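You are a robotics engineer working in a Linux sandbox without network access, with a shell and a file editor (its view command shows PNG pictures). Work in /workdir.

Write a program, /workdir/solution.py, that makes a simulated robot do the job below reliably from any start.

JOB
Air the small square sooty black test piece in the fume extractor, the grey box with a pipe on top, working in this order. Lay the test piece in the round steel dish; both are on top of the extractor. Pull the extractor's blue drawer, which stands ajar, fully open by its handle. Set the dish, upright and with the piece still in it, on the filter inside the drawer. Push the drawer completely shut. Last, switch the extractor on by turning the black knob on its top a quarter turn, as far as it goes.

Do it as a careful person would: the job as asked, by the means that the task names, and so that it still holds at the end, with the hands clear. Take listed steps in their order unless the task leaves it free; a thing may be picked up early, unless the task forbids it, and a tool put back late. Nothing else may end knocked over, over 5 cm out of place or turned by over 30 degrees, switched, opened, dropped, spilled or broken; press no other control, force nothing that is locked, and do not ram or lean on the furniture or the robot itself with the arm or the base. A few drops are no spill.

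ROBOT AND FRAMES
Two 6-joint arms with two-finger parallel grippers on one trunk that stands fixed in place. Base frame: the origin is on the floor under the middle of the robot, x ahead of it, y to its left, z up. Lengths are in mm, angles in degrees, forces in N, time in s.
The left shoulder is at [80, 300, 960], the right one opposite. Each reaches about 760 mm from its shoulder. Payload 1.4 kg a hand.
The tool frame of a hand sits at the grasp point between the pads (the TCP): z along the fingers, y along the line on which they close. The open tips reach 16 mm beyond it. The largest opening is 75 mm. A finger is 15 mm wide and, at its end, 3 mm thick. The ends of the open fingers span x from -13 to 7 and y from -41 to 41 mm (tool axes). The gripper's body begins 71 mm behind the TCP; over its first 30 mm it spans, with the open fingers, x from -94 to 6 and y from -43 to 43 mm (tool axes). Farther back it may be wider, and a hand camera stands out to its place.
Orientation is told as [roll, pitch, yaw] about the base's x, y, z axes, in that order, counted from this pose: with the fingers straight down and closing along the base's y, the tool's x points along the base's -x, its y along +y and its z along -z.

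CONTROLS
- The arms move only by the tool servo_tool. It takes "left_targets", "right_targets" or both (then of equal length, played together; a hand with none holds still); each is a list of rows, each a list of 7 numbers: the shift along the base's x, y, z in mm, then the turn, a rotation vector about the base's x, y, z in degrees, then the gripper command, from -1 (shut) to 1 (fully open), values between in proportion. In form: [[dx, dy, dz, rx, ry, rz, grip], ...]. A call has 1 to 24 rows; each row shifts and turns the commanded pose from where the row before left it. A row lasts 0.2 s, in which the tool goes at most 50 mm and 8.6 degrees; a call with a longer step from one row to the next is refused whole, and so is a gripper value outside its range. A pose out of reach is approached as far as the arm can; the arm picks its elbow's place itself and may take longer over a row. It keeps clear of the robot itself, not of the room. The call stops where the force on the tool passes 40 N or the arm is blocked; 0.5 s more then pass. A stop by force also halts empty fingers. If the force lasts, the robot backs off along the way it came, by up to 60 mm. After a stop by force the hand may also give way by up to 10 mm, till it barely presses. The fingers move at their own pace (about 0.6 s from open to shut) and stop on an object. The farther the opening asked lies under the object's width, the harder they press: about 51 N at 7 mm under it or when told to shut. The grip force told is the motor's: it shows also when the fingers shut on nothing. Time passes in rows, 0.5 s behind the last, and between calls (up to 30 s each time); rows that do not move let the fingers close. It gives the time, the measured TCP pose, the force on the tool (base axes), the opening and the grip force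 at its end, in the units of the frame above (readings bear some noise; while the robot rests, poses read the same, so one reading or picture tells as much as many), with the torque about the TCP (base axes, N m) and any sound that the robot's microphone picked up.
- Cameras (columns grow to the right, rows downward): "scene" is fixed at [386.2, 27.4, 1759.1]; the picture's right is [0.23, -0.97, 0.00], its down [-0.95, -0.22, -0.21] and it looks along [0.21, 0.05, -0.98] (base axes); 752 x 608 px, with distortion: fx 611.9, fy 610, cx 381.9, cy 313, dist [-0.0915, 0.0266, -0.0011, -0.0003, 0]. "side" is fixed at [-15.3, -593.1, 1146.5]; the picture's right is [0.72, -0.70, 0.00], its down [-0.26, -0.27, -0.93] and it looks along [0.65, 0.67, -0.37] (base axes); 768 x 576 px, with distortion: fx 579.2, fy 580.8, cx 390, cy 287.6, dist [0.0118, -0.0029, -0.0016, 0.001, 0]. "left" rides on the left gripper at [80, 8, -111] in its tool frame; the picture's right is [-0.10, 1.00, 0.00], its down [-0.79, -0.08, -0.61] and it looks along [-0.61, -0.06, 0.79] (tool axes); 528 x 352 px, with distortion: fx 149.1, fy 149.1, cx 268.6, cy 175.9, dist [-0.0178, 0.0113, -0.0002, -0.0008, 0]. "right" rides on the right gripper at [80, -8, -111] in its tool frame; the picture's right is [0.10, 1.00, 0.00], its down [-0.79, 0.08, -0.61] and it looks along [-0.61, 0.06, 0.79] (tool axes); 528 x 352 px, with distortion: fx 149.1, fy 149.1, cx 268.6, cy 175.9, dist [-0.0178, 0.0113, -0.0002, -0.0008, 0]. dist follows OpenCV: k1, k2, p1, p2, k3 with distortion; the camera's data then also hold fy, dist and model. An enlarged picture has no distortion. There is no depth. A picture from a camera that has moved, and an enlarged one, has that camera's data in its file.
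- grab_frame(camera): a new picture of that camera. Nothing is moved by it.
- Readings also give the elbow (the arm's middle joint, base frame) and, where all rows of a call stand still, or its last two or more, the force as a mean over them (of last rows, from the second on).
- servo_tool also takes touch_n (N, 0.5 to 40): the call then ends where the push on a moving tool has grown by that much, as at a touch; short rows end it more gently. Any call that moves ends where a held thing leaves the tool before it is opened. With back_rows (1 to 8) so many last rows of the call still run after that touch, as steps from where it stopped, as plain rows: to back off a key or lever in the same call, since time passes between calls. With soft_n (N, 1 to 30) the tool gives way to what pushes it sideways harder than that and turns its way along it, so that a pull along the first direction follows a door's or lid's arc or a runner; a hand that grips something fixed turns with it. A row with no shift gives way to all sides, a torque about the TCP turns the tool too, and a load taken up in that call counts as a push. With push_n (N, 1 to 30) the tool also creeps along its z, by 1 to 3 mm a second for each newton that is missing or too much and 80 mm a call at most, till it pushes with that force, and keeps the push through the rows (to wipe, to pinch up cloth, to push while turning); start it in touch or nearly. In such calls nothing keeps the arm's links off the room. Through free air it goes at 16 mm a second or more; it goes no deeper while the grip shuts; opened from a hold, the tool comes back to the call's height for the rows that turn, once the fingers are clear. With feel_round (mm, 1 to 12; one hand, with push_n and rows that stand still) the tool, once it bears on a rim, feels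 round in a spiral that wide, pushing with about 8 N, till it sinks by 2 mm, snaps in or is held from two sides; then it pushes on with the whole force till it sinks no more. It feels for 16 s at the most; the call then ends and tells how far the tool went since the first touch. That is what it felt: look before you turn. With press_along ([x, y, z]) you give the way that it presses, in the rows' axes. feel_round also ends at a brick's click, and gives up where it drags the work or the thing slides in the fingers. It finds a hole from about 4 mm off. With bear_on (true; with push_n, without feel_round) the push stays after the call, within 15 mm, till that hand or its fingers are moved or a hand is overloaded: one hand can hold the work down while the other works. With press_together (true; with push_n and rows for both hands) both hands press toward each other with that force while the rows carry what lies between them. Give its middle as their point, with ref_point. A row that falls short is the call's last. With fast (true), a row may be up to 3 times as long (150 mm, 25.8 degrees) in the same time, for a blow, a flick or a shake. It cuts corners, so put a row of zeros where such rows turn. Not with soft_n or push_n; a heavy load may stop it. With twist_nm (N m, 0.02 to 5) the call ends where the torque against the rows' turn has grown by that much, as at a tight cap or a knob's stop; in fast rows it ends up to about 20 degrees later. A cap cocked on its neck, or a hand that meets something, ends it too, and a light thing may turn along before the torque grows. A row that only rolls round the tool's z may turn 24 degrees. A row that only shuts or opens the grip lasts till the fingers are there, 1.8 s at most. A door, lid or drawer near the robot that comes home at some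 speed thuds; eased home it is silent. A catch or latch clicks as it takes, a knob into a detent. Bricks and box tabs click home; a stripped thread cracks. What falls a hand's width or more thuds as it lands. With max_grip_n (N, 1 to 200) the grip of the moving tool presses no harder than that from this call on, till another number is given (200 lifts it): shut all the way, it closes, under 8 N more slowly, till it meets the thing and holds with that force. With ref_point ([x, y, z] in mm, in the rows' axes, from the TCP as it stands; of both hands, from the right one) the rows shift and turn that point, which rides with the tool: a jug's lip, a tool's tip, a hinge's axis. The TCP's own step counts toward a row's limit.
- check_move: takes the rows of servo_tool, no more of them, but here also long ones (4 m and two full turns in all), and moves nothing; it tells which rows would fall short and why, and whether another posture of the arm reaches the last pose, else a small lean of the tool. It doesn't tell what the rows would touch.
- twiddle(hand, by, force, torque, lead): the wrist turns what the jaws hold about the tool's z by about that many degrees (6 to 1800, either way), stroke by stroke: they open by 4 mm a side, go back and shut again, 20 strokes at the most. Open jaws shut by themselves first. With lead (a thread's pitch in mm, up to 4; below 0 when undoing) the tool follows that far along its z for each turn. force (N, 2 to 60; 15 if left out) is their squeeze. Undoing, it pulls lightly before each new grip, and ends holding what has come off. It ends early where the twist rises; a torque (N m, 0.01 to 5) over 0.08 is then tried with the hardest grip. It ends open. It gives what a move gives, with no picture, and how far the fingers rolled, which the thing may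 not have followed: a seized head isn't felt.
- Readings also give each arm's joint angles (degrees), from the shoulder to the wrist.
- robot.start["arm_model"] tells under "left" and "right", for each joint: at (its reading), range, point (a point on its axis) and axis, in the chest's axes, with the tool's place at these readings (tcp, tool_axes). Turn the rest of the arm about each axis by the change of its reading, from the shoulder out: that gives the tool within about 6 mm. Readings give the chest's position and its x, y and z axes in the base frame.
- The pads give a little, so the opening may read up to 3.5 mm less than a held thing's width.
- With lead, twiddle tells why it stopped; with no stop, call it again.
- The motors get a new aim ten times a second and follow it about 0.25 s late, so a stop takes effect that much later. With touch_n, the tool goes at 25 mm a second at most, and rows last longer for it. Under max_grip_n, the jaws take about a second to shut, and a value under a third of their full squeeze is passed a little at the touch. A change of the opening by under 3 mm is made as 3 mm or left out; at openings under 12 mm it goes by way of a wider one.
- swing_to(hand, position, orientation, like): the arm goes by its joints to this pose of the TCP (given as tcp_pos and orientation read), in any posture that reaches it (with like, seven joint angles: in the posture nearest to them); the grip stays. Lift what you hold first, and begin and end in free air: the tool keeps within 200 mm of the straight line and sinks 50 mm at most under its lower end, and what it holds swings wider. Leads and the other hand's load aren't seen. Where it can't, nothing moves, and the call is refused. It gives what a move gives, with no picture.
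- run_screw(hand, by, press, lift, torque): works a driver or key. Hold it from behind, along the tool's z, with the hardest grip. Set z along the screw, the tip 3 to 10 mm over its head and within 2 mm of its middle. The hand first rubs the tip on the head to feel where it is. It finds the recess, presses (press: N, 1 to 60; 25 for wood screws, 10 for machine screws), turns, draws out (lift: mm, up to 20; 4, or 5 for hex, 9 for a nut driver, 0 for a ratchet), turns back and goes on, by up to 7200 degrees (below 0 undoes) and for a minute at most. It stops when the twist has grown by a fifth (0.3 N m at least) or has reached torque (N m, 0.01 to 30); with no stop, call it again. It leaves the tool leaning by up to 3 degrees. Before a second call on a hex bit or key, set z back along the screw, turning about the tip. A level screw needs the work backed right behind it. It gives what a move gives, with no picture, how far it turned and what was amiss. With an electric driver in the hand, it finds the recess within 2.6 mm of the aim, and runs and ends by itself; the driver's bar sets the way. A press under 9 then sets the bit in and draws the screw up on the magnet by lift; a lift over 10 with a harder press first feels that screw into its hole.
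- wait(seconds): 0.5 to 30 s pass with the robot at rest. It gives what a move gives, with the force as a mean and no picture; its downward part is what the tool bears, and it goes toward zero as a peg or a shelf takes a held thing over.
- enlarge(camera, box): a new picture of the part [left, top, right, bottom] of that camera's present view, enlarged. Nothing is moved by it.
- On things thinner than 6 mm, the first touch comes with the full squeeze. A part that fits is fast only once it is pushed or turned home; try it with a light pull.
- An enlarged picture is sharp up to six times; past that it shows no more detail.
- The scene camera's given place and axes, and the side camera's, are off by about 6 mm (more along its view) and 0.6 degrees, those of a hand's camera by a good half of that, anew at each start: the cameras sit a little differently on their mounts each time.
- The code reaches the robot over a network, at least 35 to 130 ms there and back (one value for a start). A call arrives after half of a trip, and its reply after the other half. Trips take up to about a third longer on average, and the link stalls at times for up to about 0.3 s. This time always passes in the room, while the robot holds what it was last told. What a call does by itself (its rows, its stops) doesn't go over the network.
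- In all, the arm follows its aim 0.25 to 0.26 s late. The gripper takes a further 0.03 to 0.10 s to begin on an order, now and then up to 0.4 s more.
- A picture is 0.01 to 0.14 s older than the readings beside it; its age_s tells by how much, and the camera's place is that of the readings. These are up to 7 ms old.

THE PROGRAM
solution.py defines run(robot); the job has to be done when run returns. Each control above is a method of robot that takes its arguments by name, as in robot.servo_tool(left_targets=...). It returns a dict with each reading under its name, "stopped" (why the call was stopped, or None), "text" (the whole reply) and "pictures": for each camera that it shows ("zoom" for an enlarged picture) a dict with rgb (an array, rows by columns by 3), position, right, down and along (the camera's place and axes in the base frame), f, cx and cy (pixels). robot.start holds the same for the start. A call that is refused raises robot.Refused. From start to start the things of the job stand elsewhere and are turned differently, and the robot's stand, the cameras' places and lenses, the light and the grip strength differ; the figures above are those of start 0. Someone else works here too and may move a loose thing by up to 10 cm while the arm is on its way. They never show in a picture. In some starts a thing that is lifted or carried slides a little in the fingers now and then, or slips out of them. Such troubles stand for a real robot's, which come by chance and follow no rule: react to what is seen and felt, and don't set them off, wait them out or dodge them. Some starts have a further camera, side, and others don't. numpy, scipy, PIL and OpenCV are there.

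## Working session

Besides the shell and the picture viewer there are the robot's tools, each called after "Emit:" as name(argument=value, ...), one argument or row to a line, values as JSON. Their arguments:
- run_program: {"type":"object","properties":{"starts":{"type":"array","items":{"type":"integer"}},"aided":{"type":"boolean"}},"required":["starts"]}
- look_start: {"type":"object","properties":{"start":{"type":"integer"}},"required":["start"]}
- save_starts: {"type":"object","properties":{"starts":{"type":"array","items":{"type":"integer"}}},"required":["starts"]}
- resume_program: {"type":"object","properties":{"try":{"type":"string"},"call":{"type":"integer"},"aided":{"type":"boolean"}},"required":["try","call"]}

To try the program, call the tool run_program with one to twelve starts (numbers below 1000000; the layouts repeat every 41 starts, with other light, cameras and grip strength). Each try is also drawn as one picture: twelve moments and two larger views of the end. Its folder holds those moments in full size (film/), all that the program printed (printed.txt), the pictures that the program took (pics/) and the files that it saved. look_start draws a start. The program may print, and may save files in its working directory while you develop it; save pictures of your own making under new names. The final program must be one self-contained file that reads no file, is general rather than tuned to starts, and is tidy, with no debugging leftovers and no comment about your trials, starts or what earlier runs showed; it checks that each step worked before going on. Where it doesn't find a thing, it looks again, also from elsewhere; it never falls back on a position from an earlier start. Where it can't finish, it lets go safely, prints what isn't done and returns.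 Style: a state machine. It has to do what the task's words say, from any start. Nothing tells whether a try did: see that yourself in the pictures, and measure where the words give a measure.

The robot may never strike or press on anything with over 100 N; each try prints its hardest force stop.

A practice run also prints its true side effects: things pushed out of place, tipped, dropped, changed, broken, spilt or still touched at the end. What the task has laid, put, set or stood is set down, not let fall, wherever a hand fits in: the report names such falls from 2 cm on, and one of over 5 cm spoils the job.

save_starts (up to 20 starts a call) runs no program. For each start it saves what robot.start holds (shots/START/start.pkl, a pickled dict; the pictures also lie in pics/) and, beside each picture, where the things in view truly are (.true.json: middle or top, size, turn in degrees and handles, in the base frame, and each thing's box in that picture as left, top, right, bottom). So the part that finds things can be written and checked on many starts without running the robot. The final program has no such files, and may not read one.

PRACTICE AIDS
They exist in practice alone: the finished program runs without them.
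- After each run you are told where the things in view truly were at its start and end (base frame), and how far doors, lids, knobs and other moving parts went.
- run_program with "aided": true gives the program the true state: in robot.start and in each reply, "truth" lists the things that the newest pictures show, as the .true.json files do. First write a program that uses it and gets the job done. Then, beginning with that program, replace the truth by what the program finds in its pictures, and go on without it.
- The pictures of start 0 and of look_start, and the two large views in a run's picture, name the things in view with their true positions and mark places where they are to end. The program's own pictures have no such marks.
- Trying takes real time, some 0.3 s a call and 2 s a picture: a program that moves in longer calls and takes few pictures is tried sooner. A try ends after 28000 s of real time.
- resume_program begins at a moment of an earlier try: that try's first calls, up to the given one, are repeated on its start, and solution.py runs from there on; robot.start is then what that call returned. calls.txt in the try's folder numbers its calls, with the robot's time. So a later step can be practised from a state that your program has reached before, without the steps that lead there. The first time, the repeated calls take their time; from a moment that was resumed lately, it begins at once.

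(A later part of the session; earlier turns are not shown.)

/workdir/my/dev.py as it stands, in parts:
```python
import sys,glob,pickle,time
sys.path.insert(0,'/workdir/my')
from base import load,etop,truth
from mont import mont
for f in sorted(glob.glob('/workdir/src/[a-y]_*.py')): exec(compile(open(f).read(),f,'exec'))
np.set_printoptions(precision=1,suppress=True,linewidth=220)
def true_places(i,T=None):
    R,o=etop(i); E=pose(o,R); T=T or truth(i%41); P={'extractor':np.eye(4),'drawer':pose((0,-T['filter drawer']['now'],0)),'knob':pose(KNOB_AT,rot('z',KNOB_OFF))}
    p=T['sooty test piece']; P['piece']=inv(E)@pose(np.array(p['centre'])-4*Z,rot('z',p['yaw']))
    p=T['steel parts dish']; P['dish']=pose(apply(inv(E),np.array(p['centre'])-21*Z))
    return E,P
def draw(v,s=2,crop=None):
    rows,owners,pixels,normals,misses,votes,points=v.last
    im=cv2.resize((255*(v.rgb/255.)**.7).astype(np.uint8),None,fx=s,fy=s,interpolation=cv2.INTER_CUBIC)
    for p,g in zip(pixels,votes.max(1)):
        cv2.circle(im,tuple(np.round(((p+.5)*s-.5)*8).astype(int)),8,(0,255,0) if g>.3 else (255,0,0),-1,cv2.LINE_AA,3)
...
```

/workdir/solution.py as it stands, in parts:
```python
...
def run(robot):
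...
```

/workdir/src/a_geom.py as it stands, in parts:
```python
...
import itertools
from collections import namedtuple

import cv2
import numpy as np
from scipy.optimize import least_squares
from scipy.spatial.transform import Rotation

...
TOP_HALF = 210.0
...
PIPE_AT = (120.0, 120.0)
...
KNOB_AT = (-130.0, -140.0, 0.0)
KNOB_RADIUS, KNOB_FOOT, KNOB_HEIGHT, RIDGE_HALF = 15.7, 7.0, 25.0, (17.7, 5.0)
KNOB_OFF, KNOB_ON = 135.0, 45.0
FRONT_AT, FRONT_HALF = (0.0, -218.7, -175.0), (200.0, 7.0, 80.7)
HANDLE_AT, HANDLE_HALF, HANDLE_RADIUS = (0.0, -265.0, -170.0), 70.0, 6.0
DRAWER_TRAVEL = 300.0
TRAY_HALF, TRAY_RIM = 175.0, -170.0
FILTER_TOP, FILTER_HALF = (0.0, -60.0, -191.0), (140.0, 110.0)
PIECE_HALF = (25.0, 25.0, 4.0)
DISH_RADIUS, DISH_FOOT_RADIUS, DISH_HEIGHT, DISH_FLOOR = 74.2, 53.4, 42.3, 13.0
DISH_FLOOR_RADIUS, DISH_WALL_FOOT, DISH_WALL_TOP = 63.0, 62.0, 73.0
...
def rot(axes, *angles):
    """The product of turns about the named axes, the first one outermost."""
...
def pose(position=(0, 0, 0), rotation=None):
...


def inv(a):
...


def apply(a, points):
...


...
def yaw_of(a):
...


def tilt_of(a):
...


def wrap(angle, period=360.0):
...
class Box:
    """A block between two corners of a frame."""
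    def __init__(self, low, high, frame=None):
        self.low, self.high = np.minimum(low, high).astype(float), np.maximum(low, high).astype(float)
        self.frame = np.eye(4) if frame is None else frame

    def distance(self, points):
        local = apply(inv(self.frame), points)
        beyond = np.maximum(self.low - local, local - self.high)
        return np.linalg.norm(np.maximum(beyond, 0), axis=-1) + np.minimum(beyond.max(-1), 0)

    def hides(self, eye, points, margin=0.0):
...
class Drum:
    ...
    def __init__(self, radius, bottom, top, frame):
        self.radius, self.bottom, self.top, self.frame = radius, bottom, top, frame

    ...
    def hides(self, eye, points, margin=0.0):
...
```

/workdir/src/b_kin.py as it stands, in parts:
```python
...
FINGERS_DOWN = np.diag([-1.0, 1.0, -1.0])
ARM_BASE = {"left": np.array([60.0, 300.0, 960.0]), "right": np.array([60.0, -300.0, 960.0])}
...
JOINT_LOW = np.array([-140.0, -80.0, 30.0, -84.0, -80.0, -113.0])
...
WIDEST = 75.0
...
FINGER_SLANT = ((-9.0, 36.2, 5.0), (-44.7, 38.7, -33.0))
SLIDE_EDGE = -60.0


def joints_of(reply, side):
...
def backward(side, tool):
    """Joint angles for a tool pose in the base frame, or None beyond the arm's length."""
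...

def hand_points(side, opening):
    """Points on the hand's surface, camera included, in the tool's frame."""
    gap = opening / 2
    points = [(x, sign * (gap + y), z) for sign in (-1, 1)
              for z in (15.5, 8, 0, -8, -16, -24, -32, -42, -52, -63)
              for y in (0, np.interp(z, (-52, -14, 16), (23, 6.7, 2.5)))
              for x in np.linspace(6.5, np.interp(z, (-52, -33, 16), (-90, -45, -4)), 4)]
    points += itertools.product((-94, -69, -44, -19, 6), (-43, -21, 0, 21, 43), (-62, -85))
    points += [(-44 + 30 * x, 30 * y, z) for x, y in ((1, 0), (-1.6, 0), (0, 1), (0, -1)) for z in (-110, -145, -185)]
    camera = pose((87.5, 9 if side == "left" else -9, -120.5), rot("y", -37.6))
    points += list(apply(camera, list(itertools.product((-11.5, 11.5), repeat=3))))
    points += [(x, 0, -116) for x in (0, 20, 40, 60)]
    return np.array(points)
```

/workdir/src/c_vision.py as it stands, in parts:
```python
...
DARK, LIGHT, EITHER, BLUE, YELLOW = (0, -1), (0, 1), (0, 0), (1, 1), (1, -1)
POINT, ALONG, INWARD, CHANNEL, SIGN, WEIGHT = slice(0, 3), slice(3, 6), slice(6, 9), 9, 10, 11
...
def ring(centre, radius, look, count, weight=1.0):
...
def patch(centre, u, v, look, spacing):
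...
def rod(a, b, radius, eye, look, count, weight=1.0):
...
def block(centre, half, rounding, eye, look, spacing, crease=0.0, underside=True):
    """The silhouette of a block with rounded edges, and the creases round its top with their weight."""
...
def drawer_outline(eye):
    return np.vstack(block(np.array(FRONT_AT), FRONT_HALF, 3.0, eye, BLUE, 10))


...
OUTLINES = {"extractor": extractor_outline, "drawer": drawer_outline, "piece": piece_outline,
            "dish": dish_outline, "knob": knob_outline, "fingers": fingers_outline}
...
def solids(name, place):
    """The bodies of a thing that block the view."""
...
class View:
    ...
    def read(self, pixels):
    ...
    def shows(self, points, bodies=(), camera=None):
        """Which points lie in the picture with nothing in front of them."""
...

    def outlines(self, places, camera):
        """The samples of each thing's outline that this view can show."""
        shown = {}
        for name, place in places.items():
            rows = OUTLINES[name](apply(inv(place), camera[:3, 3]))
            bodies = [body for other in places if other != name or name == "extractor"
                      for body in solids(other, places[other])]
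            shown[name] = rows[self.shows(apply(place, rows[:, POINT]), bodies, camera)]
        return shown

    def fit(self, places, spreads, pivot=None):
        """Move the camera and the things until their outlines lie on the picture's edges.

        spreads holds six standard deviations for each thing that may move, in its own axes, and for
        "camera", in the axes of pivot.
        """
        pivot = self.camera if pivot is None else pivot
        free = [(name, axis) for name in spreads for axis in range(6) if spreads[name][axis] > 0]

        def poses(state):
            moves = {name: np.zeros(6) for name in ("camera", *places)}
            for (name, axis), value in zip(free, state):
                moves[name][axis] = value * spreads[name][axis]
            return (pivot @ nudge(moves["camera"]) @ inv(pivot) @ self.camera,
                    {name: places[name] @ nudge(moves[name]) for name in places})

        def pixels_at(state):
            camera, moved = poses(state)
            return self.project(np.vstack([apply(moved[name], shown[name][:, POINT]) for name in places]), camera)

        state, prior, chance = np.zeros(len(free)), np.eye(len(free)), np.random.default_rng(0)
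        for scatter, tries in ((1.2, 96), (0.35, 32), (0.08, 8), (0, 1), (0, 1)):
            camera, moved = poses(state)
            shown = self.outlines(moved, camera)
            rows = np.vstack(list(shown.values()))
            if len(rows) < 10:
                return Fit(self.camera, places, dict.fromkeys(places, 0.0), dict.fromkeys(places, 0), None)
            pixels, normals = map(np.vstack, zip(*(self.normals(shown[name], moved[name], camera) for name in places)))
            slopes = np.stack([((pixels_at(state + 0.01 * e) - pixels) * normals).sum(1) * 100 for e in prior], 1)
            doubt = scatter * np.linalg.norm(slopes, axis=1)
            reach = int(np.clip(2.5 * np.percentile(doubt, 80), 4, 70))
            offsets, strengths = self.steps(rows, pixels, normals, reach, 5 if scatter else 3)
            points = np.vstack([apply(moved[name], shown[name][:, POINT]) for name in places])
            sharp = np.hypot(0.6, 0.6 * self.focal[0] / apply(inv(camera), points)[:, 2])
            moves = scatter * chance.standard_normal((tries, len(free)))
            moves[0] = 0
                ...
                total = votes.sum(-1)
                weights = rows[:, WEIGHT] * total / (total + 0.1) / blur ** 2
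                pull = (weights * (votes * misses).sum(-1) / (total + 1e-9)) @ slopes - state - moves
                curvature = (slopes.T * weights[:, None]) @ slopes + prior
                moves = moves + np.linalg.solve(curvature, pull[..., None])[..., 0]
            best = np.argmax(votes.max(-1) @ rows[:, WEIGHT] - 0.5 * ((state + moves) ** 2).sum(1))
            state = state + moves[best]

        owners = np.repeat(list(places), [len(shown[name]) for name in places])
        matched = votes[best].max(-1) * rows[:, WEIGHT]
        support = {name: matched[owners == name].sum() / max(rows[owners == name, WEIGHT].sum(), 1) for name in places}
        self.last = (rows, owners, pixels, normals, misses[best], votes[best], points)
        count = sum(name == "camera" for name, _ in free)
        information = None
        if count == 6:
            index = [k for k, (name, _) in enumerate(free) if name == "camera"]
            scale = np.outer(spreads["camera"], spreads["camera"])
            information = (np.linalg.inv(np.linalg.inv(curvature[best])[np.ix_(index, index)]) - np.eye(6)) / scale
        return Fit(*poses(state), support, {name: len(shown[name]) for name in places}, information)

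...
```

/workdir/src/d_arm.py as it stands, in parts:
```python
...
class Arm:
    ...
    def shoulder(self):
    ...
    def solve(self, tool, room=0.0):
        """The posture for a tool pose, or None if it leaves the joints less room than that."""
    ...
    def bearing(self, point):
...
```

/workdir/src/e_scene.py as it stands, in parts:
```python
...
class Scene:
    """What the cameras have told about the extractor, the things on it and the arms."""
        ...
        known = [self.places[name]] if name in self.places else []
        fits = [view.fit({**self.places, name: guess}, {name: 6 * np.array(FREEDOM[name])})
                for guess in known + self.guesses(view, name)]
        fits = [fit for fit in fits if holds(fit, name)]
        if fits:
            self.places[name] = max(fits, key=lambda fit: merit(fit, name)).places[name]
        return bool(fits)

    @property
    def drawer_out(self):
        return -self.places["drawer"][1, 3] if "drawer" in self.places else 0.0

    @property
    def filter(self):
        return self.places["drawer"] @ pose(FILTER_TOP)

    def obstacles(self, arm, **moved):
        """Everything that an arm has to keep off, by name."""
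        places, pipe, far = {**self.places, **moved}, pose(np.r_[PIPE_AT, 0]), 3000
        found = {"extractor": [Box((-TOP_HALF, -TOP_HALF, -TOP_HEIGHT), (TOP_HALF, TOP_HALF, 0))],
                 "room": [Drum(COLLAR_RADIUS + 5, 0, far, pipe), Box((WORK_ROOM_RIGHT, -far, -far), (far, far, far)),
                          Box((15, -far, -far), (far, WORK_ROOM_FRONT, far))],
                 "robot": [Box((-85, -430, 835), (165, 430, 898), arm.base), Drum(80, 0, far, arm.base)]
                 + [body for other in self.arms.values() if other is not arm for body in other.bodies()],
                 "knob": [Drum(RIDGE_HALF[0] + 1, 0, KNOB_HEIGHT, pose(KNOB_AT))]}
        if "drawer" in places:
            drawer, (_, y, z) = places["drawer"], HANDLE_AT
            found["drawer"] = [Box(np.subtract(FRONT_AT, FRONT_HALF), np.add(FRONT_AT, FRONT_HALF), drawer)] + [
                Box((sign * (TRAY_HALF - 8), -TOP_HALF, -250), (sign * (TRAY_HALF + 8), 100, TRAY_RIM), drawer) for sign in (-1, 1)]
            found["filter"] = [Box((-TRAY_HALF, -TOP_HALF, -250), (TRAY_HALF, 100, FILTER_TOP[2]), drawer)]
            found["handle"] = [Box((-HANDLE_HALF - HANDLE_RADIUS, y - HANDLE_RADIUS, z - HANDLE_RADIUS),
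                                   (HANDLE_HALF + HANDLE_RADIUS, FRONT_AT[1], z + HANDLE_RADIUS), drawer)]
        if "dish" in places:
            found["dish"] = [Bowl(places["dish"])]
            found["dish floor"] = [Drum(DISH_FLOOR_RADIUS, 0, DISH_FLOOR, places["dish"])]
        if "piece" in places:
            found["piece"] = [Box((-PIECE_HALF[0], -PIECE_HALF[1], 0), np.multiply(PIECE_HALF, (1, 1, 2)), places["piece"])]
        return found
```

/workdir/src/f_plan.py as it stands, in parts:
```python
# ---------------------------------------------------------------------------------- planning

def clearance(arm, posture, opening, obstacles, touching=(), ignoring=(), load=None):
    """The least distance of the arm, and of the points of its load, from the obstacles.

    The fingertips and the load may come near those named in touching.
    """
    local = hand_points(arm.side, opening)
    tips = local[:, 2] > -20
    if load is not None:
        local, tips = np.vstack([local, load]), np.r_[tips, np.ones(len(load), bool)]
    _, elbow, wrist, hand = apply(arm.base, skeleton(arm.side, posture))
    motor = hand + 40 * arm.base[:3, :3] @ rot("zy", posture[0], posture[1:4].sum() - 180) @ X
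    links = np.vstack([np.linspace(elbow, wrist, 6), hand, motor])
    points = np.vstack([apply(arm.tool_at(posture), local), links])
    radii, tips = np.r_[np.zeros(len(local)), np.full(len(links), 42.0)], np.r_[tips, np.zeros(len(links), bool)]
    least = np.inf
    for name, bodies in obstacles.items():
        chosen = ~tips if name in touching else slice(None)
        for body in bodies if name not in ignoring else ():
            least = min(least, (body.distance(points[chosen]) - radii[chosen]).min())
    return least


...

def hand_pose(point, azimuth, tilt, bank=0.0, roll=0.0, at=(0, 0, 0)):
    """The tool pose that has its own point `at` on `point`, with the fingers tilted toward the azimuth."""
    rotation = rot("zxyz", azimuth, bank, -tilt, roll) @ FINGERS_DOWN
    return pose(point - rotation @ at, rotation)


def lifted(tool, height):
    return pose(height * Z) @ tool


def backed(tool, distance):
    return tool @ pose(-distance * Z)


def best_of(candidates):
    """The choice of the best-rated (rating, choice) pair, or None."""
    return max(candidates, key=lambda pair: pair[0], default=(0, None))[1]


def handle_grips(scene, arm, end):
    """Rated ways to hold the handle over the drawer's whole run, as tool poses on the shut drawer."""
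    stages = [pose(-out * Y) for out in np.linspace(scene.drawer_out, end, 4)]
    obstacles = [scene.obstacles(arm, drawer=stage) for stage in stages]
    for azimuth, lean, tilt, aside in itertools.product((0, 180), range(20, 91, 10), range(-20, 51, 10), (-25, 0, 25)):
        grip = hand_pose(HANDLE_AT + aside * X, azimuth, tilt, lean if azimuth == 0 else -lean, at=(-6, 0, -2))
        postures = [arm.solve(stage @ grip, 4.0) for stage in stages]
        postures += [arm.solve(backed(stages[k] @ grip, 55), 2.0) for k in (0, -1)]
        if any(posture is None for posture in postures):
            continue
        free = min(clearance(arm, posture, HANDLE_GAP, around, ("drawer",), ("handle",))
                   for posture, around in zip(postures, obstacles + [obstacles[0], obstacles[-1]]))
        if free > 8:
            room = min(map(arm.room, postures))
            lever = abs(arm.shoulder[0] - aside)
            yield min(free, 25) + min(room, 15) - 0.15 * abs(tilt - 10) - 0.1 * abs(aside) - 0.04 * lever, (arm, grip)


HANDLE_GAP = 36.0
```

View /tmp/a.png

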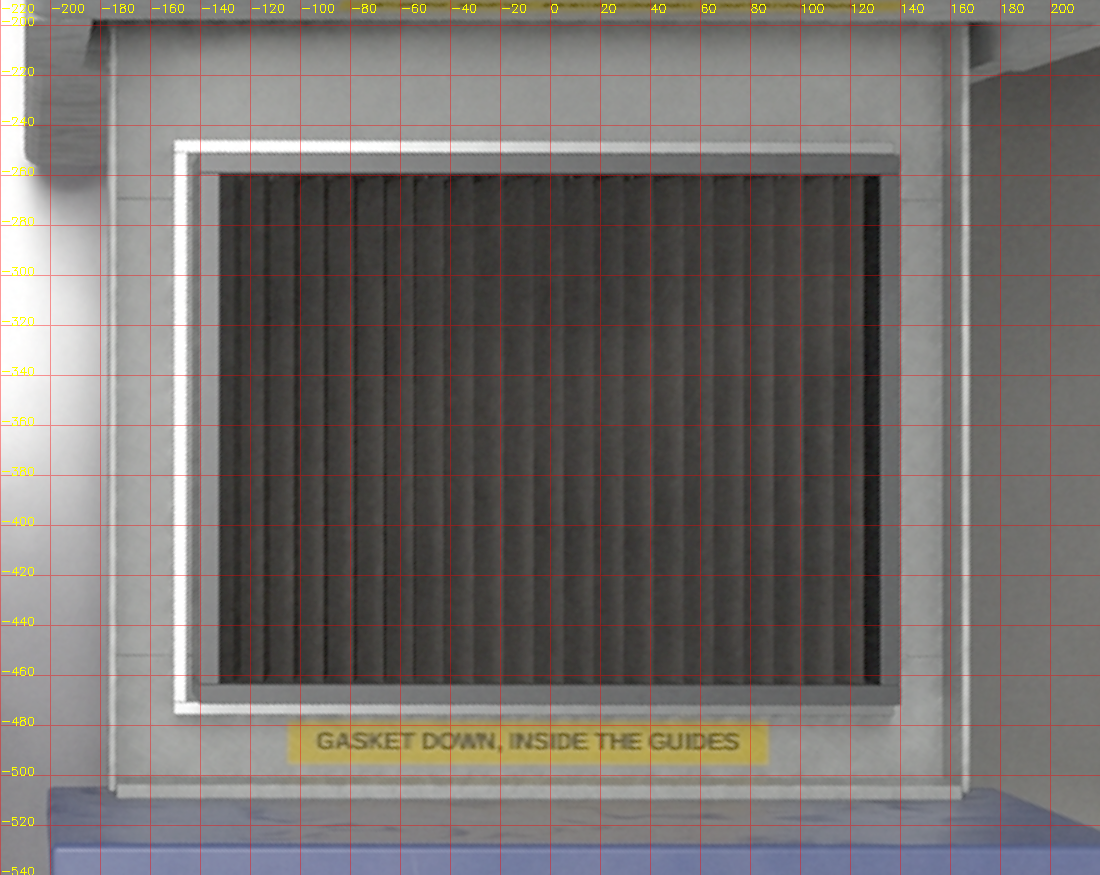

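```bash
cd /workdir && rm -f src/kin0.py.bak && python3 - <<'E'
import re
def sub(f,a,b,n=1):
    s=open(f).read(); assert a in s,(f,a); open(f,'w').write(s.replace(a,b) if n==0 else s.replace(a,b,n))
g='src/a_geom.py'
sub(g,'from collections import namedtuple\n','from collections import Counter, namedtuple\nfrom enum import Enum, auto\nfrom functools import lru_cache\n')
sub(g,'from scipy.optimize import least_squares\n','')
sub(g,'TRAY_HALF, TRAY_RIM = 175.0, -170.0\nFILTER_TOP, FILTER_HALF = (0.0, -60.0, -191.0), (140.0, 110.0)','TRAY_HALF = 175.0\nFILTER_TOP, FILTER_HALF, FILTER_FRAME = (0.0, -60.0, -191.0), (140.0, 110.0), 8.0')
sub(g,'        self.frame = np.eye(4) if frame is None else frame','        self.inward = np.eye(4) if frame is None else inv(frame)')
sub(g,'self.radius, self.bottom, self.top, self.frame = radius, bottom, top, frame','self.radius, self.bottom, self.top, self.inward = radius, bottom, top, inv(frame)')
sub(g,'inv(self.frame)','self.inward',0)
k='src/b_kin.py'
sub(k,'def hand_points(','@lru_cache(maxsize=None)\ndef hand_points(')
sub(k,'SLIDE_EDGE = -60.0\n','SLIDE_EDGE = -60.0\nTIP_CORNERS = np.array([(7.0, 0.0, 16.0), (0.0, 0.0, 16.0)])\n')
v='src/c_vision.py'
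sub(v,'''    return np.vstack(block(np.array(FRONT_AT), FRONT_HALF, 3.0, eye, BLUE, 10))
''','''    half = np.subtract(FILTER_HALF, FILTER_FRAME)
    bar = (HANDLE_HALF - 15) * X
    parts = np.vstack(patch(np.array(FILTER_TOP), half[0] * X, half[1] * Y, DARK, 10)
                      + rod(HANDLE_AT - bar, HANDLE_AT + bar, HANDLE_RADIUS, eye, EITHER, 10, 0.5))
    front, = solids("drawer", np.eye(4))
    return np.vstack([*block(np.array(FRONT_AT), FRONT_HALF, 3.0, eye, BLUE, 10), parts[~front.hides(eye, parts[:, POINT], 4.0)]])
''')
sub(v,'''    def outlines(self, places, camera):
        """The samples of each thing's outline that this view can show."""
        shown = {}
        for name, place in places.items():
            rows = OUTLINES[name](apply(inv(place), camera[:3, 3]))
            bodies = [body for other in places if other != name or name == "extractor"
                      for body in solids(other, places[other])]
            shown[name] = rows[self.shows(apply(place, rows[:, POINT]), bodies, camera)]
        return shown
''','''    def outline(self, name, places, camera):
        """The samples of a thing's outline that this view can show."""
        rows = OUTLINES[name](apply(inv(places[name]), camera[:3, 3]))
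        bodies = [body for other in places if other != name or name == "extractor" for body in solids(other, places[other])]
        return rows[self.shows(apply(places[name], rows[:, POINT]), bodies, camera)]
''')
sub(v,'''        free = [(name, axis)''','''        fitted = list(places if "camera" in spreads else spreads)
        free = [(name, axis)''')
sub(v,'shown[name][:, POINT]) for name in places]','shown[name][:, POINT]) for name in fitted]',0)
sub(v,'shown = self.outlines(moved, camera)','shown = {name: self.outline(name, moved, camera) for name in fitted}')
sub(v,'moved[name], camera) for name in places)))','moved[name], camera) for name in fitted)))')
sub(v,'np.repeat(list(places), [len(shown[name]) for name in places])','np.repeat(fitted, [len(shown[name]) for name in fitted])')
sub(v,'WEIGHT].sum(), 1) for name in places}','WEIGHT].sum(), 1) for name in fitted}')
sub(v,'{name: len(shown[name]) for name in places}','{name: len(shown[name]) for name in fitted}')
e='src/e_scene.py'
sub(e,'''            found["drawer"] = [Box(np.subtract(FRONT_AT, FRONT_HALF), np.add(FRONT_AT, FRONT_HALF), drawer)] + [
                Box((sign * (TRAY_HALF - 8), -TOP_HALF, -250), (sign * (TRAY_HALF + 8), 100, TRAY_RIM), drawer) for sign in (-1, 1)]
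''','''            found["drawer"] = [Box(np.subtract(FRONT_AT, FRONT_HALF), np.add(FRONT_AT, FRONT_HALF), drawer)]
''')
s=open('src/f_plan.py').read()
s=s[:s.index('def hand_pose(')].replace('hand_points(arm.side, opening)','hand_points(arm.side, round(opening))')
s=s.replace('''planning

def clearance''','''planning
# A planner yields (rating, choice) pairs. A grip holds the tool's pose in the frame of its thing.

Grip = namedtuple("Grip", "arm tool gap")
SURFACES = ("extractor", "filter", "dish floor")
HANDLE_GAP, WALL_GAP, RIDGE_GAP, PIECE_RELEASE_GAP = 36.0, 28.0, 26.0, 62.0
WALL_FLARE = 16.0
PIECE_POINTS = np.array(list(itertools.product((-25, 0, 25), (-25, 0, 25), (0, 8))), float)
DISH_POINTS = np.vstack([ring(height * Z, radius, DARK, count)[:, POINT] for height, radius, count in (
    (0, 0, 1), (0, 30, 8), (0, DISH_WALL_FOOT, 20), (DISH_HEIGHT / 2, 69, 20), (DISH_HEIGHT, DISH_RADIUS, 20))])
POINTS_OF = {"piece": PIECE_POINTS, "dish": DISH_POINTS}


def clearance''')
s+='''def hand_pose(point, azimuth, tilt, bank=0.0, roll=0.0, at=(0, 0, 0)):
    """The tool pose that has its own point `at` on `point`, with the fingers tilted toward the azimuth."""
    rotation = rot("zxyz", azimuth, bank, -tilt, roll) @ FINGERS_DOWN
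    return pose(point - rotation @ at, rotation)


def lifted(tool, height):
    return pose(height * Z) @ tool


def backed(tool, distance):
    return tool @ pose(-distance * Z)


def tip_height(tool):
    return apply(tool, TIP_CORNERS)[:, 2].min()


def best_of(candidates):
    return max(candidates, key=lambda pair: pair[0], default=(0, None))[1]


def ease(arm, tool, gap, obstacles, least=3.0, **exceptions):
    """A rating of the room that a tool pose leaves round the arm and in its joints, or None if there is too little."""
    posture = arm.solve(tool, 2.0)
    if posture is None:
        return None
    free = clearance(arm, posture, gap, obstacles, **exceptions)
    return min(free, 14.0) + 0.5 * min(arm.room(posture), 16.0) if free >= least else None


def piece_lays(scene, arm, in_hand):
    """Tool poses that rest the held piece on the dish's floor."""
    floor = apply(scene.places["dish"], DISH_FLOOR * Z)
    obstacles, load = scene.obstacles(arm, without=("piece",)), apply(in_hand, PIECE_POINTS)
    level = np.degrees(np.arctan2(-in_hand[0, 2], -in_hand[2, 2]))
    for swing, slant, ahead in itertools.product(range(-60, 61, 20), range(-24, 25, 8), (-12, 0, 12)):
        azimuth = arm.bearing(floor) + swing
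        tool = hand_pose(floor + ahead * rot("z", azimuth) @ X, azimuth, level + slant, at=load.mean(0))
        tool = lifted(tool, floor[2] - min(apply(tool, load)[:, 2].min(), tip_height(tool)))
        rating = ease(arm, tool, PIECE_RELEASE_GAP, obstacles, touching=SURFACES, load=load)
        if rating is not None:
            yield rating - 0.4 * abs(slant) - 0.25 * abs(ahead) - 0.02 * abs(swing), tool


def piece_grips(scene, arm, then_lay=True):
    """Grips across two sides of the piece, with the fingertips on what it lies on."""
    place, obstacles = scene.places["piece"], scene.obstacles(arm, without=("piece",))

    def grip(azimuth, tilt, short):
        tool = hand_pose(-short * rot("z", azimuth) @ X, azimuth, tilt, at=(4, 0, 12))
        return lifted(tool, -tip_height(tool))

    @lru_cache(maxsize=None)
    def lay_rating(tilt, short):
        return max((rating for rating, _ in piece_lays(scene, arm, inv(grip(0, tilt, short)))), default=None)

    options = []
    for side, skew, tilt, short in itertools.product(range(0, 360, 90), (-14, -7, 0, 7, 14), range(4, 81, 4), (0, 7, 13)):
        rating = ease(arm, place @ grip(side + skew, tilt, short), WIDEST, obstacles, touching=SURFACES)
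        if rating is not None:
            options.append((rating - 0.4 * abs(skew) - 0.4 * short - 0.08 * abs(tilt - 24), side + skew, tilt, short))
    options.sort(reverse=True)
    for tilt in {tilt for _, _, tilt, _ in options}:
        rating, azimuth, _, short = next(option for option in options if option[2] == tilt)
        after = lay_rating(tilt, short) if then_lay else 0.0
        if after is not None:
            yield rating + 0.7 * after, Grip(arm, grip(azimuth, tilt, short), WIDEST)


def dish_sets(scene, arm, in_hand, spots):
    """Tool poses that stand the held dish upright on one of the rated spots."""
    obstacles, load = scene.obstacles(arm, without=("piece", "dish")), apply(in_hand, DISH_POINTS)
    for (worth, spot), yaw in itertools.product(spots, range(0, 360, 15)):
        tool = pose(spot, rot("z", yaw)) @ inv(in_hand)
        rating = ease(arm, tool, WALL_GAP, obstacles, 8.0, touching=("filter" if spot[2] < -1 else "extractor",), load=load)
        if rating is not None:
            yield rating + worth - 0.02 * abs(wrap(yaw - yaw_of(scene.places["dish"]))), tool


def dish_grips(scene, arm, spots):
    """Pinches of the dish's wall with which it can be taken to one of the spots."""
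    place, obstacles = scene.places["dish"], scene.obstacles(arm, without=("dish",))
    options = []
    for azimuth, side, tilt in itertools.product(range(0, 360, 15), (-1, 1), range(-10, 51, 10)):
        outward = side * rot("z", azimuth) @ Y
        tool = hand_pose(69.5 * outward + 33 * Z, azimuth, tilt, -side * WALL_FLARE, at=(-2, 0, 0))
        upward = Z + np.tan(np.radians(WALL_FLARE)) * outward
        tool = pose((DISH_FLOOR + 6 - tip_height(tool)) * upward) @ tool
        rating = ease(arm, place @ tool, WALL_GAP, obstacles, touching=SURFACES)
        if rating is not None:
            options.append((rating - 0.12 * abs(tilt - 12), tool))
    found = 0
    for rating, tool in sorted(options, key=lambda option: -option[0]):
        after = max((rating for rating, _ in dish_sets(scene, arm, inv(tool), spots)), default=None)
        if after is not None:
            yield rating + after, Grip(arm, tool, WALL_GAP)
            found += 1
        if found == 25:
            break


def filter_spots(scene):
    return [(-0.3 * np.hypot(x, y), apply(scene.filter, (x, y, 0))) for x, y in ((0, 0), (-25, 0), (25, 0), (0, -18), (0, 18))]


def handle_grips(scene, arm, end):
    """Grips on the handle that the arm can keep over the drawer's whole run."""
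    stages = [pose(-out * Y) for out in np.linspace(scene.drawer_out, end + (12 if end else -12), 4)]
    obstacles = [scene.obstacles(arm, drawer=stage) for stage in stages]
    for azimuth, lean, tilt, aside in itertools.product((0, 180), range(20, 91, 10), range(-20, 51, 10), (-25, 0, 25)):
        tool = hand_pose(HANDLE_AT + aside * X, azimuth, tilt, lean if azimuth == 0 else -lean, at=(-6, 0, -2))
        postures = [arm.solve(stage @ tool, 3.0) for stage in stages]
        postures += [arm.solve(backed(stages[k] @ tool, 45)) for k in (0, -1)]
        if any(posture is None for posture in postures):
            continue
        free = min(clearance(arm, posture, HANDLE_GAP, around, ("drawer",), ("handle",))
                   for posture, around in zip(postures, obstacles + [obstacles[0], obstacles[-1]]))
        if free > 8:
            room, lever = min(map(arm.room, postures)), abs(arm.shoulder[0] - aside)
            rating = min(free, 25) + min(room, 15) - 0.15 * abs(tilt - 10) - 0.1 * abs(aside) - 0.04 * lever
            yield rating, Grip(arm, tool, HANDLE_GAP)


def knob_tool(arm, azimuth):
    """The pose with the fingers on the knob's ridge at that azimuth, leaning no more than the arm's length demands."""
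    middle = np.add(KNOB_AT, (KNOB_HEIGHT - 5) * Z)
    for lean in range(0, 26):
        rotation = rot("zyz", arm.bearing(middle), -lean, azimuth - arm.bearing(middle)) @ FINGERS_DOWN
        tool = pose(middle - rotation @ (-1.5, 0, 6), rotation)
        posture = backward(arm.side, inv(arm.base) @ tool)
        if posture is not None and posture[2] > JOINT_LOW[2] + 8:
            break
    return tool


def knob_grips(scene, arm):
    """Grips on the knob's ridge, rated by how far the wrist can turn it from there."""
    place, obstacles = scene.places["knob"], scene.obstacles(arm)
    left = max(scene.knob_angle - KNOB_ON, 0) + 15
    for flip, ahead in itertools.product((0, 180), range(0, 21, 4)):
        turned = -1
        for turn in np.linspace(ahead, max(left, ahead), 10):
            if ease(arm, knob_tool(arm, scene.knob_angle + flip - turn), RIDGE_GAP, obstacles, ignoring=("knob",)) is None:
                break
            turned = turn
        if turned > ahead:
            yield turned - 0.5 * ahead, Grip(arm, inv(place) @ knob_tool(arm, scene.knob_angle + flip - ahead), RIDGE_GAP)


'''
open('src/f_plan.py','w').write(s)
sub(e,'''    def obstacles(self, arm, **moved):
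        """Everything that an arm has to keep off, by name."""
        places, pipe, far = {**self.places, **moved}, pose(np.r_[PIPE_AT, 0]), 3000
''','''    @property
    def knob_angle(self):
        return 90 + wrap(yaw_of(self.places["knob"]) - 90, 180)

    def obstacles(self, arm, without=(), **moved):
        """Everything that an arm has to keep off, by name."""
        places = {name: place for name, place in {**self.places, **moved}.items() if name not in without}
        pipe, far = pose(np.r_[PIPE_AT, 0]), 3000
''')
E
cat >> my/dev.py <<'E'
class Fake:
    def __init__(s,i): s.start=load(i)
def fake_scene(i):
    E,P=true_places(i); r=Fake(i); sc=Scene(r); sc.places=P; sc.arms={s:Arm(r,s,inv(E)) for s in ARM_BASE}; return sc
def best(c): return max(c,key=lambda p:p[0],default=(0,None))
def tl(t): return round(180-tilt_of(t))
E
cat > my/t7.py <<'E'
from dev import *
for i in range(int(sys.argv[1]),int(sys.argv[2])):
    sc=fake_scene(i); L=sc.arms['left']; t=time.time(); P=sc.places
    rad=lambda p:int(np.linalg.norm((p[:3,3]-L.shoulder)[:2]))
    o=f"{i:2d} P{rad(P['piece'])} D{rad(P['dish'])} "
    r,g=best(piece_grips(sc,L))
    if g:
        r2,l=best(piece_lays(sc,L,inv(g.tool)))
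        o+=f"grip {r-.7*r2:.0f} t{tl(g.tool)} sk{wrap(np.degrees(np.arctan2(g.tool[0,1],g.tool[1,1])),90):.0f} lay {r2:.0f} t{tl(l)}"
    else: o+='NO GRIP' if best(piece_grips(sc,L,False))[1] is None else 'NO LAY'
    r,g=best(c for a in sc.arms.values() for c in handle_grips(sc,a,300)); o+=f" | open {g and g.arm.side[0]} {r:.0f}"
    P['drawer']=pose(-300*Y); P['piece']=P['dish']@pose(13*Z)
    r,g=best(c for a in sc.arms.values() for c in dish_grips(sc,a,filter_spots(sc)))
    if g:
        r2,l=best(dish_sets(sc,g.arm,inv(g.tool),filter_spots(sc))); o+=f" | dish {g.arm.side[0]} {r-r2:.0f} {r2:.0f} t{tl(g.tool)} {g.arm.solve(P['dish']@g.tool)[3:].round()} {g.arm.solve(l)[3:].round()}"
    else: o+=' | NO DISH'
    del P['dish'],P['piece']
    r,g=best(c for a in sc.arms.values() for c in handle_grips(sc,a,0)); o+=f" | shut {g and g.arm.side[0]} {r:.0f}"
    P['drawer']=pose()
    r,g=best(c for a in sc.arms.values() for c in knob_grips(sc,a)); o+=f" | knob {g and g.arm.side[0]} {r:.0f} t{g and tl(g.tool)},{tl(knob_tool(L,45))}"
    print(o,f'{time.time()-t:.0f}s',flush=True)
E
cd my; export OMP_NUM_THREADS=1 OPENBLAS_NUM_THREADS=1; (python3 t7.py 0 20 > /tmp/o1 2>&1 & python3 t7.py 20 41 > /tmp/o2 2>&1; wait); cat /tmp/o1 /tmp/o2
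```

```text
 0 P701 D638 grip 17 t56 sk0 lay 17 t48 | open r 31 | dish l 21 22 t25 [ 47. -12. -66.] [ 23.  -1. -43.] | shut r 22 | knob l 105 t8,20 12s
 1 P707 D612 grip 3 t76 sk14 lay 12 t52 | open r 31 | dish l 22 22 t19 [53. -3. 51.] [29. 10. 91.] | shut r 24 | knob l 105 t2,15 7s
 2 P701 D614 grip 17 t56 sk0 lay 19 t48 | open r 31 | dish l 22 22 t19 [54. -3. 51.] [29. 10. 91.] | shut r 24 | knob l 105 t2,15 7s
 3 P550 D582 grip 21 t32 sk0 lay 22 t32 | open r 26 | dish l 22 22 t19 [48. -5. 44.] [ 7.  9. 86.] | shut r 24 | knob r 105 t10,0 16s
 4 P618 D615 grip 21 t36 sk0 lay 22 t36 | open r 31 | dish l 22 22 t19 [ 48.  -7. -79.] [ 23.   4. -46.] | shut r 25 | knob r 105 t20,0 11s
 5 P674 D628 grip 2 t48 sk14 lay 19 t40 | open r 31 | dish l 22 22 t19 [ 51.  -7. -80.] [ 23.   4. -46.] | shut r 25 | knob r 105 t20,0 9s
 6 P722 D605 grip 1 t76 sk7 lay 12 t52 | open r 31 | dish l 22 22 t19 [51. -3. 51.] [28.  9. 86.] | shut r 22 | knob l 105 t8,20 8s
 7 P595 D658 grip 20 t48 sk0 lay 20 t48 | open r 31 | dish l 20 22 t34 [38. 11. 46.] [19. 27. 79.] | shut r 24 | knob l 105 t2,15 14s
 8 P621 D588 grip 21 t40 sk0 lay 22 t40 | open r 30 | dish l 22 22 t19 [47. -3. 49.] [28.  7. 79.] | shut r 24 | knob r 105 t21,11 26s
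 9 P653 D685 grip 19 t60 sk0 lay 15 t52 | open r 31 | dish l 19 22 t43 [29. 19. 47.] [17. 38. 81.] | shut r 24 | knob l 105 t2,15 14s
10 P727 D670 NO GRIP | open r 31 | dish l 19 22 t43 [23.  6. 30.] [-4. 26. 56.] | shut r 22 | knob l 105 t8,20 13s
11 P590 D682 grip 21 t40 sk0 lay 12 t56 | open r 31 | dish l 19 22 t43 [26. 11. 37.] [-0. 29. 61.] | shut r 24 | knob l 105 t2,15 19s
12 P707 D617 grip 3 t52 sk0 lay 18 t44 | open r 32 | dish l 22 22 t19 [51.  1. 60.] [15. 10. 92.] | shut r 25 | knob l 105 t0,4 16s
13 P625 D585 grip 17 t48 sk-7 lay 20 t48 | open r 26 | dish l 22 22 t19 [50. -5. 43.] [ 7.  9. 86.] | shut r 24 | knob r 105 t10,0 15s
14 P670 D616 grip 16 t68 sk-7 lay 15 t52 | open r 31 | dish l 22 22 t19 [ 50. -11. -93.] [ 16.  -1. -62.] | shut r 25 | knob r 105 t20,0 14s
15 P525 D511 grip 22 t24 sk0 lay 22 t24 | open l 11 | dish l 22 22 t19 [ 50.  13. -15.] [42. 18. 20.] | shut l 7 | knob l 105 t0,0 13s
16 P651 D564 grip 19 t56 sk0 lay 19 t48 | open r 32 | dish l 22 22 t19 [ 55. -10.  26.] [17. -1. 56.] | shut r 25 | knob l 105 t0,4 11s
17 P695 D627 grip 4 t52 sk-7 lay 18 t44 | open r 31 | dish l 22 22 t19 [ 51.  -7. -80.] [ 23.   4. -46.] | shut r 25 | knob r 105 t20,0 7s
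18 P658 D551 grip 12 t44 sk0 lay 22 t44 | open r 31 | dish l 22 22 t19 [ 53. -11.  24.] [17.  1. 62.] | shut r 25 | knob r 105 t20,0 8s
19 P690 D561 grip 10 t52 sk0 lay 19 t44 | open r 31 | dish l 22 22 t19 [50. -9. 32.] [17.  1. 62.] | shut r 25 | knob r 105 t20,0 8s
20 P681 D555 grip 3 t52 sk-14 lay 19 t44 | open r 31 | dish l 22 22 t19 [48. -9. 32.] [17.  1. 62.] | shut r 25 | knob r 105 t20,0 14s
21 P621 D490 grip 21 t40 sk0 lay 22 t40 | open r 26 | dish l 22 22 t19 [ 41. -11.  23.] [ 6.  3. 68.] | shut r 24 | knob r 105 t10,0 12s
22 P537 D417 grip 22 t24 sk0 lay 22 t24 | open l 21 | dish l 22 22 t19 [ 34.  13. -16.] [23. 18. 16.] | shut l 16 | knob l 105 t0,0 15s
23 P610 D665 grip 20 t48 sk0 lay 20 t48 | open r 31 | dish l 20 22 t34 [ 41. -16. -56.] [  2.   7. -19.] | shut r 25 | knob r 105 t20,0 8s
24 P463 D437 grip 22 t24 sk0 lay 22 t24 | open l 21 | dish l 22 22 t19 [ 35.  12. -19.] [23. 18. 16.] | shut l 16 | knob l 105 t0,0 16s
25 P662 D568 grip 5 t44 sk0 lay 22 t44 | open r 32 | dish l 22 22 t19 [52. -9. 31.] [14.  5. 73.] | shut r 25 | knob l 105 t0,4 8s
26 P690 D543 grip 12 t52 sk0 lay 19 t44 | open r 31 | dish l 22 22 t19 [46. -9. 31.] [17.  1. 62.] | shut r 25 | knob r 105 t20,0 18s
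27 P651 D643 grip 19 t56 sk0 lay 19 t48 | open r 32 | dish l 21 22 t25 [48.  9. 60.] [18. 21. 95.] | shut r 25 | knob l 105 t0,4 13s
28 P713 D669 grip -1 t64 sk14 lay 16 t48 | open r 31 | dish l 19 22 t43 [22. 11. 36.] [-0. 29. 61.] | shut r 24 | knob l 105 t2,15 13s
29 P708 D596 grip 13 t68 sk-14 lay 16 t52 | open r 32 | dish l 22 22 t19 [54. -6. 41.] [14.  3. 68.] | shut r 26 | knob l 105 t0,10 18s
30 P734 D595 NO GRIP | open r 31 | dish l 22 22 t19 [48. -2. 52.] [29. 10. 91.] | shut r 24 | knob l 105 t2,15 8s
31 P638 D558 grip 20 t48 sk0 lay 19 t48 | open r 26 | dish l 22 22 t19 [46. -7. 37.] [ 6.  3. 68.] | shut r 24 | knob r 105 t10,0 18s
32 P708 D671 grip 18 t60 sk0 lay 16 t52 | open r 29 | dish l 19 22 t43 [23. 11. 37.] [ 6. 18. 44.] | shut r 22 | knob l 103 t13,25 10s
33 P661 D634 grip 20 t48 sk0 lay 20 t48 | open r 31 | dish l 22 22 t19 [ 53.  -8. -83.] [ 23.   4. -46.] | shut r 25 | knob r 105 t20,0 10s
34 P589 D579 grip 21 t32 sk0 lay 22 t32 | open r 26 | dish l 22 22 t19 [55. -9. 32.] [ 6.  3. 68.] | shut r 24 | knob r 105 t10,0 17s
35 P717 D614 NO GRIP | open r 32 | dish l 22 22 t19 [51. -0. 58.] [15. 10. 92.] | shut r 25 | knob l 105 t0,4 9s
36 P666 D632 grip 20 t48 sk0 lay 20 t48 | open r 31 | dish l 22 22 t19 [53.  5. 74.] [29. 10. 91.] | shut r 24 | knob l 105 t2,15 9s
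37 P719 D624 NO GRIP | open r 30 | dish l 22 22 t19 [52.  2. 65.] [31. 12. 97.] | shut r 24 | knob r 105 t21,11 8s
38 P616 D705 grip 20 t44 sk0 lay 4 t60 | open r 31 | dish l 17 22 t52 [ 21. -30. -48.] [-26.  -7. -26.] | shut r 24 | knob l 105 t2,15 5s
39 P662 D614 grip 20 t48 sk0 lay 19 t48 | open r 31 | dish l 22 22 t19 [ 49. -11. -92.] [ 16.  -1. -62.] | shut r 25 | knob r 105 t20,0 9s
40 P683 D623 grip 14 t56 sk14 lay 19 t48 | open r 31 | dish l 21 22 t25 [43.  4. 49.] [22. 16. 76.] | shut r 24 | knob l 105 t2,15 9s
```

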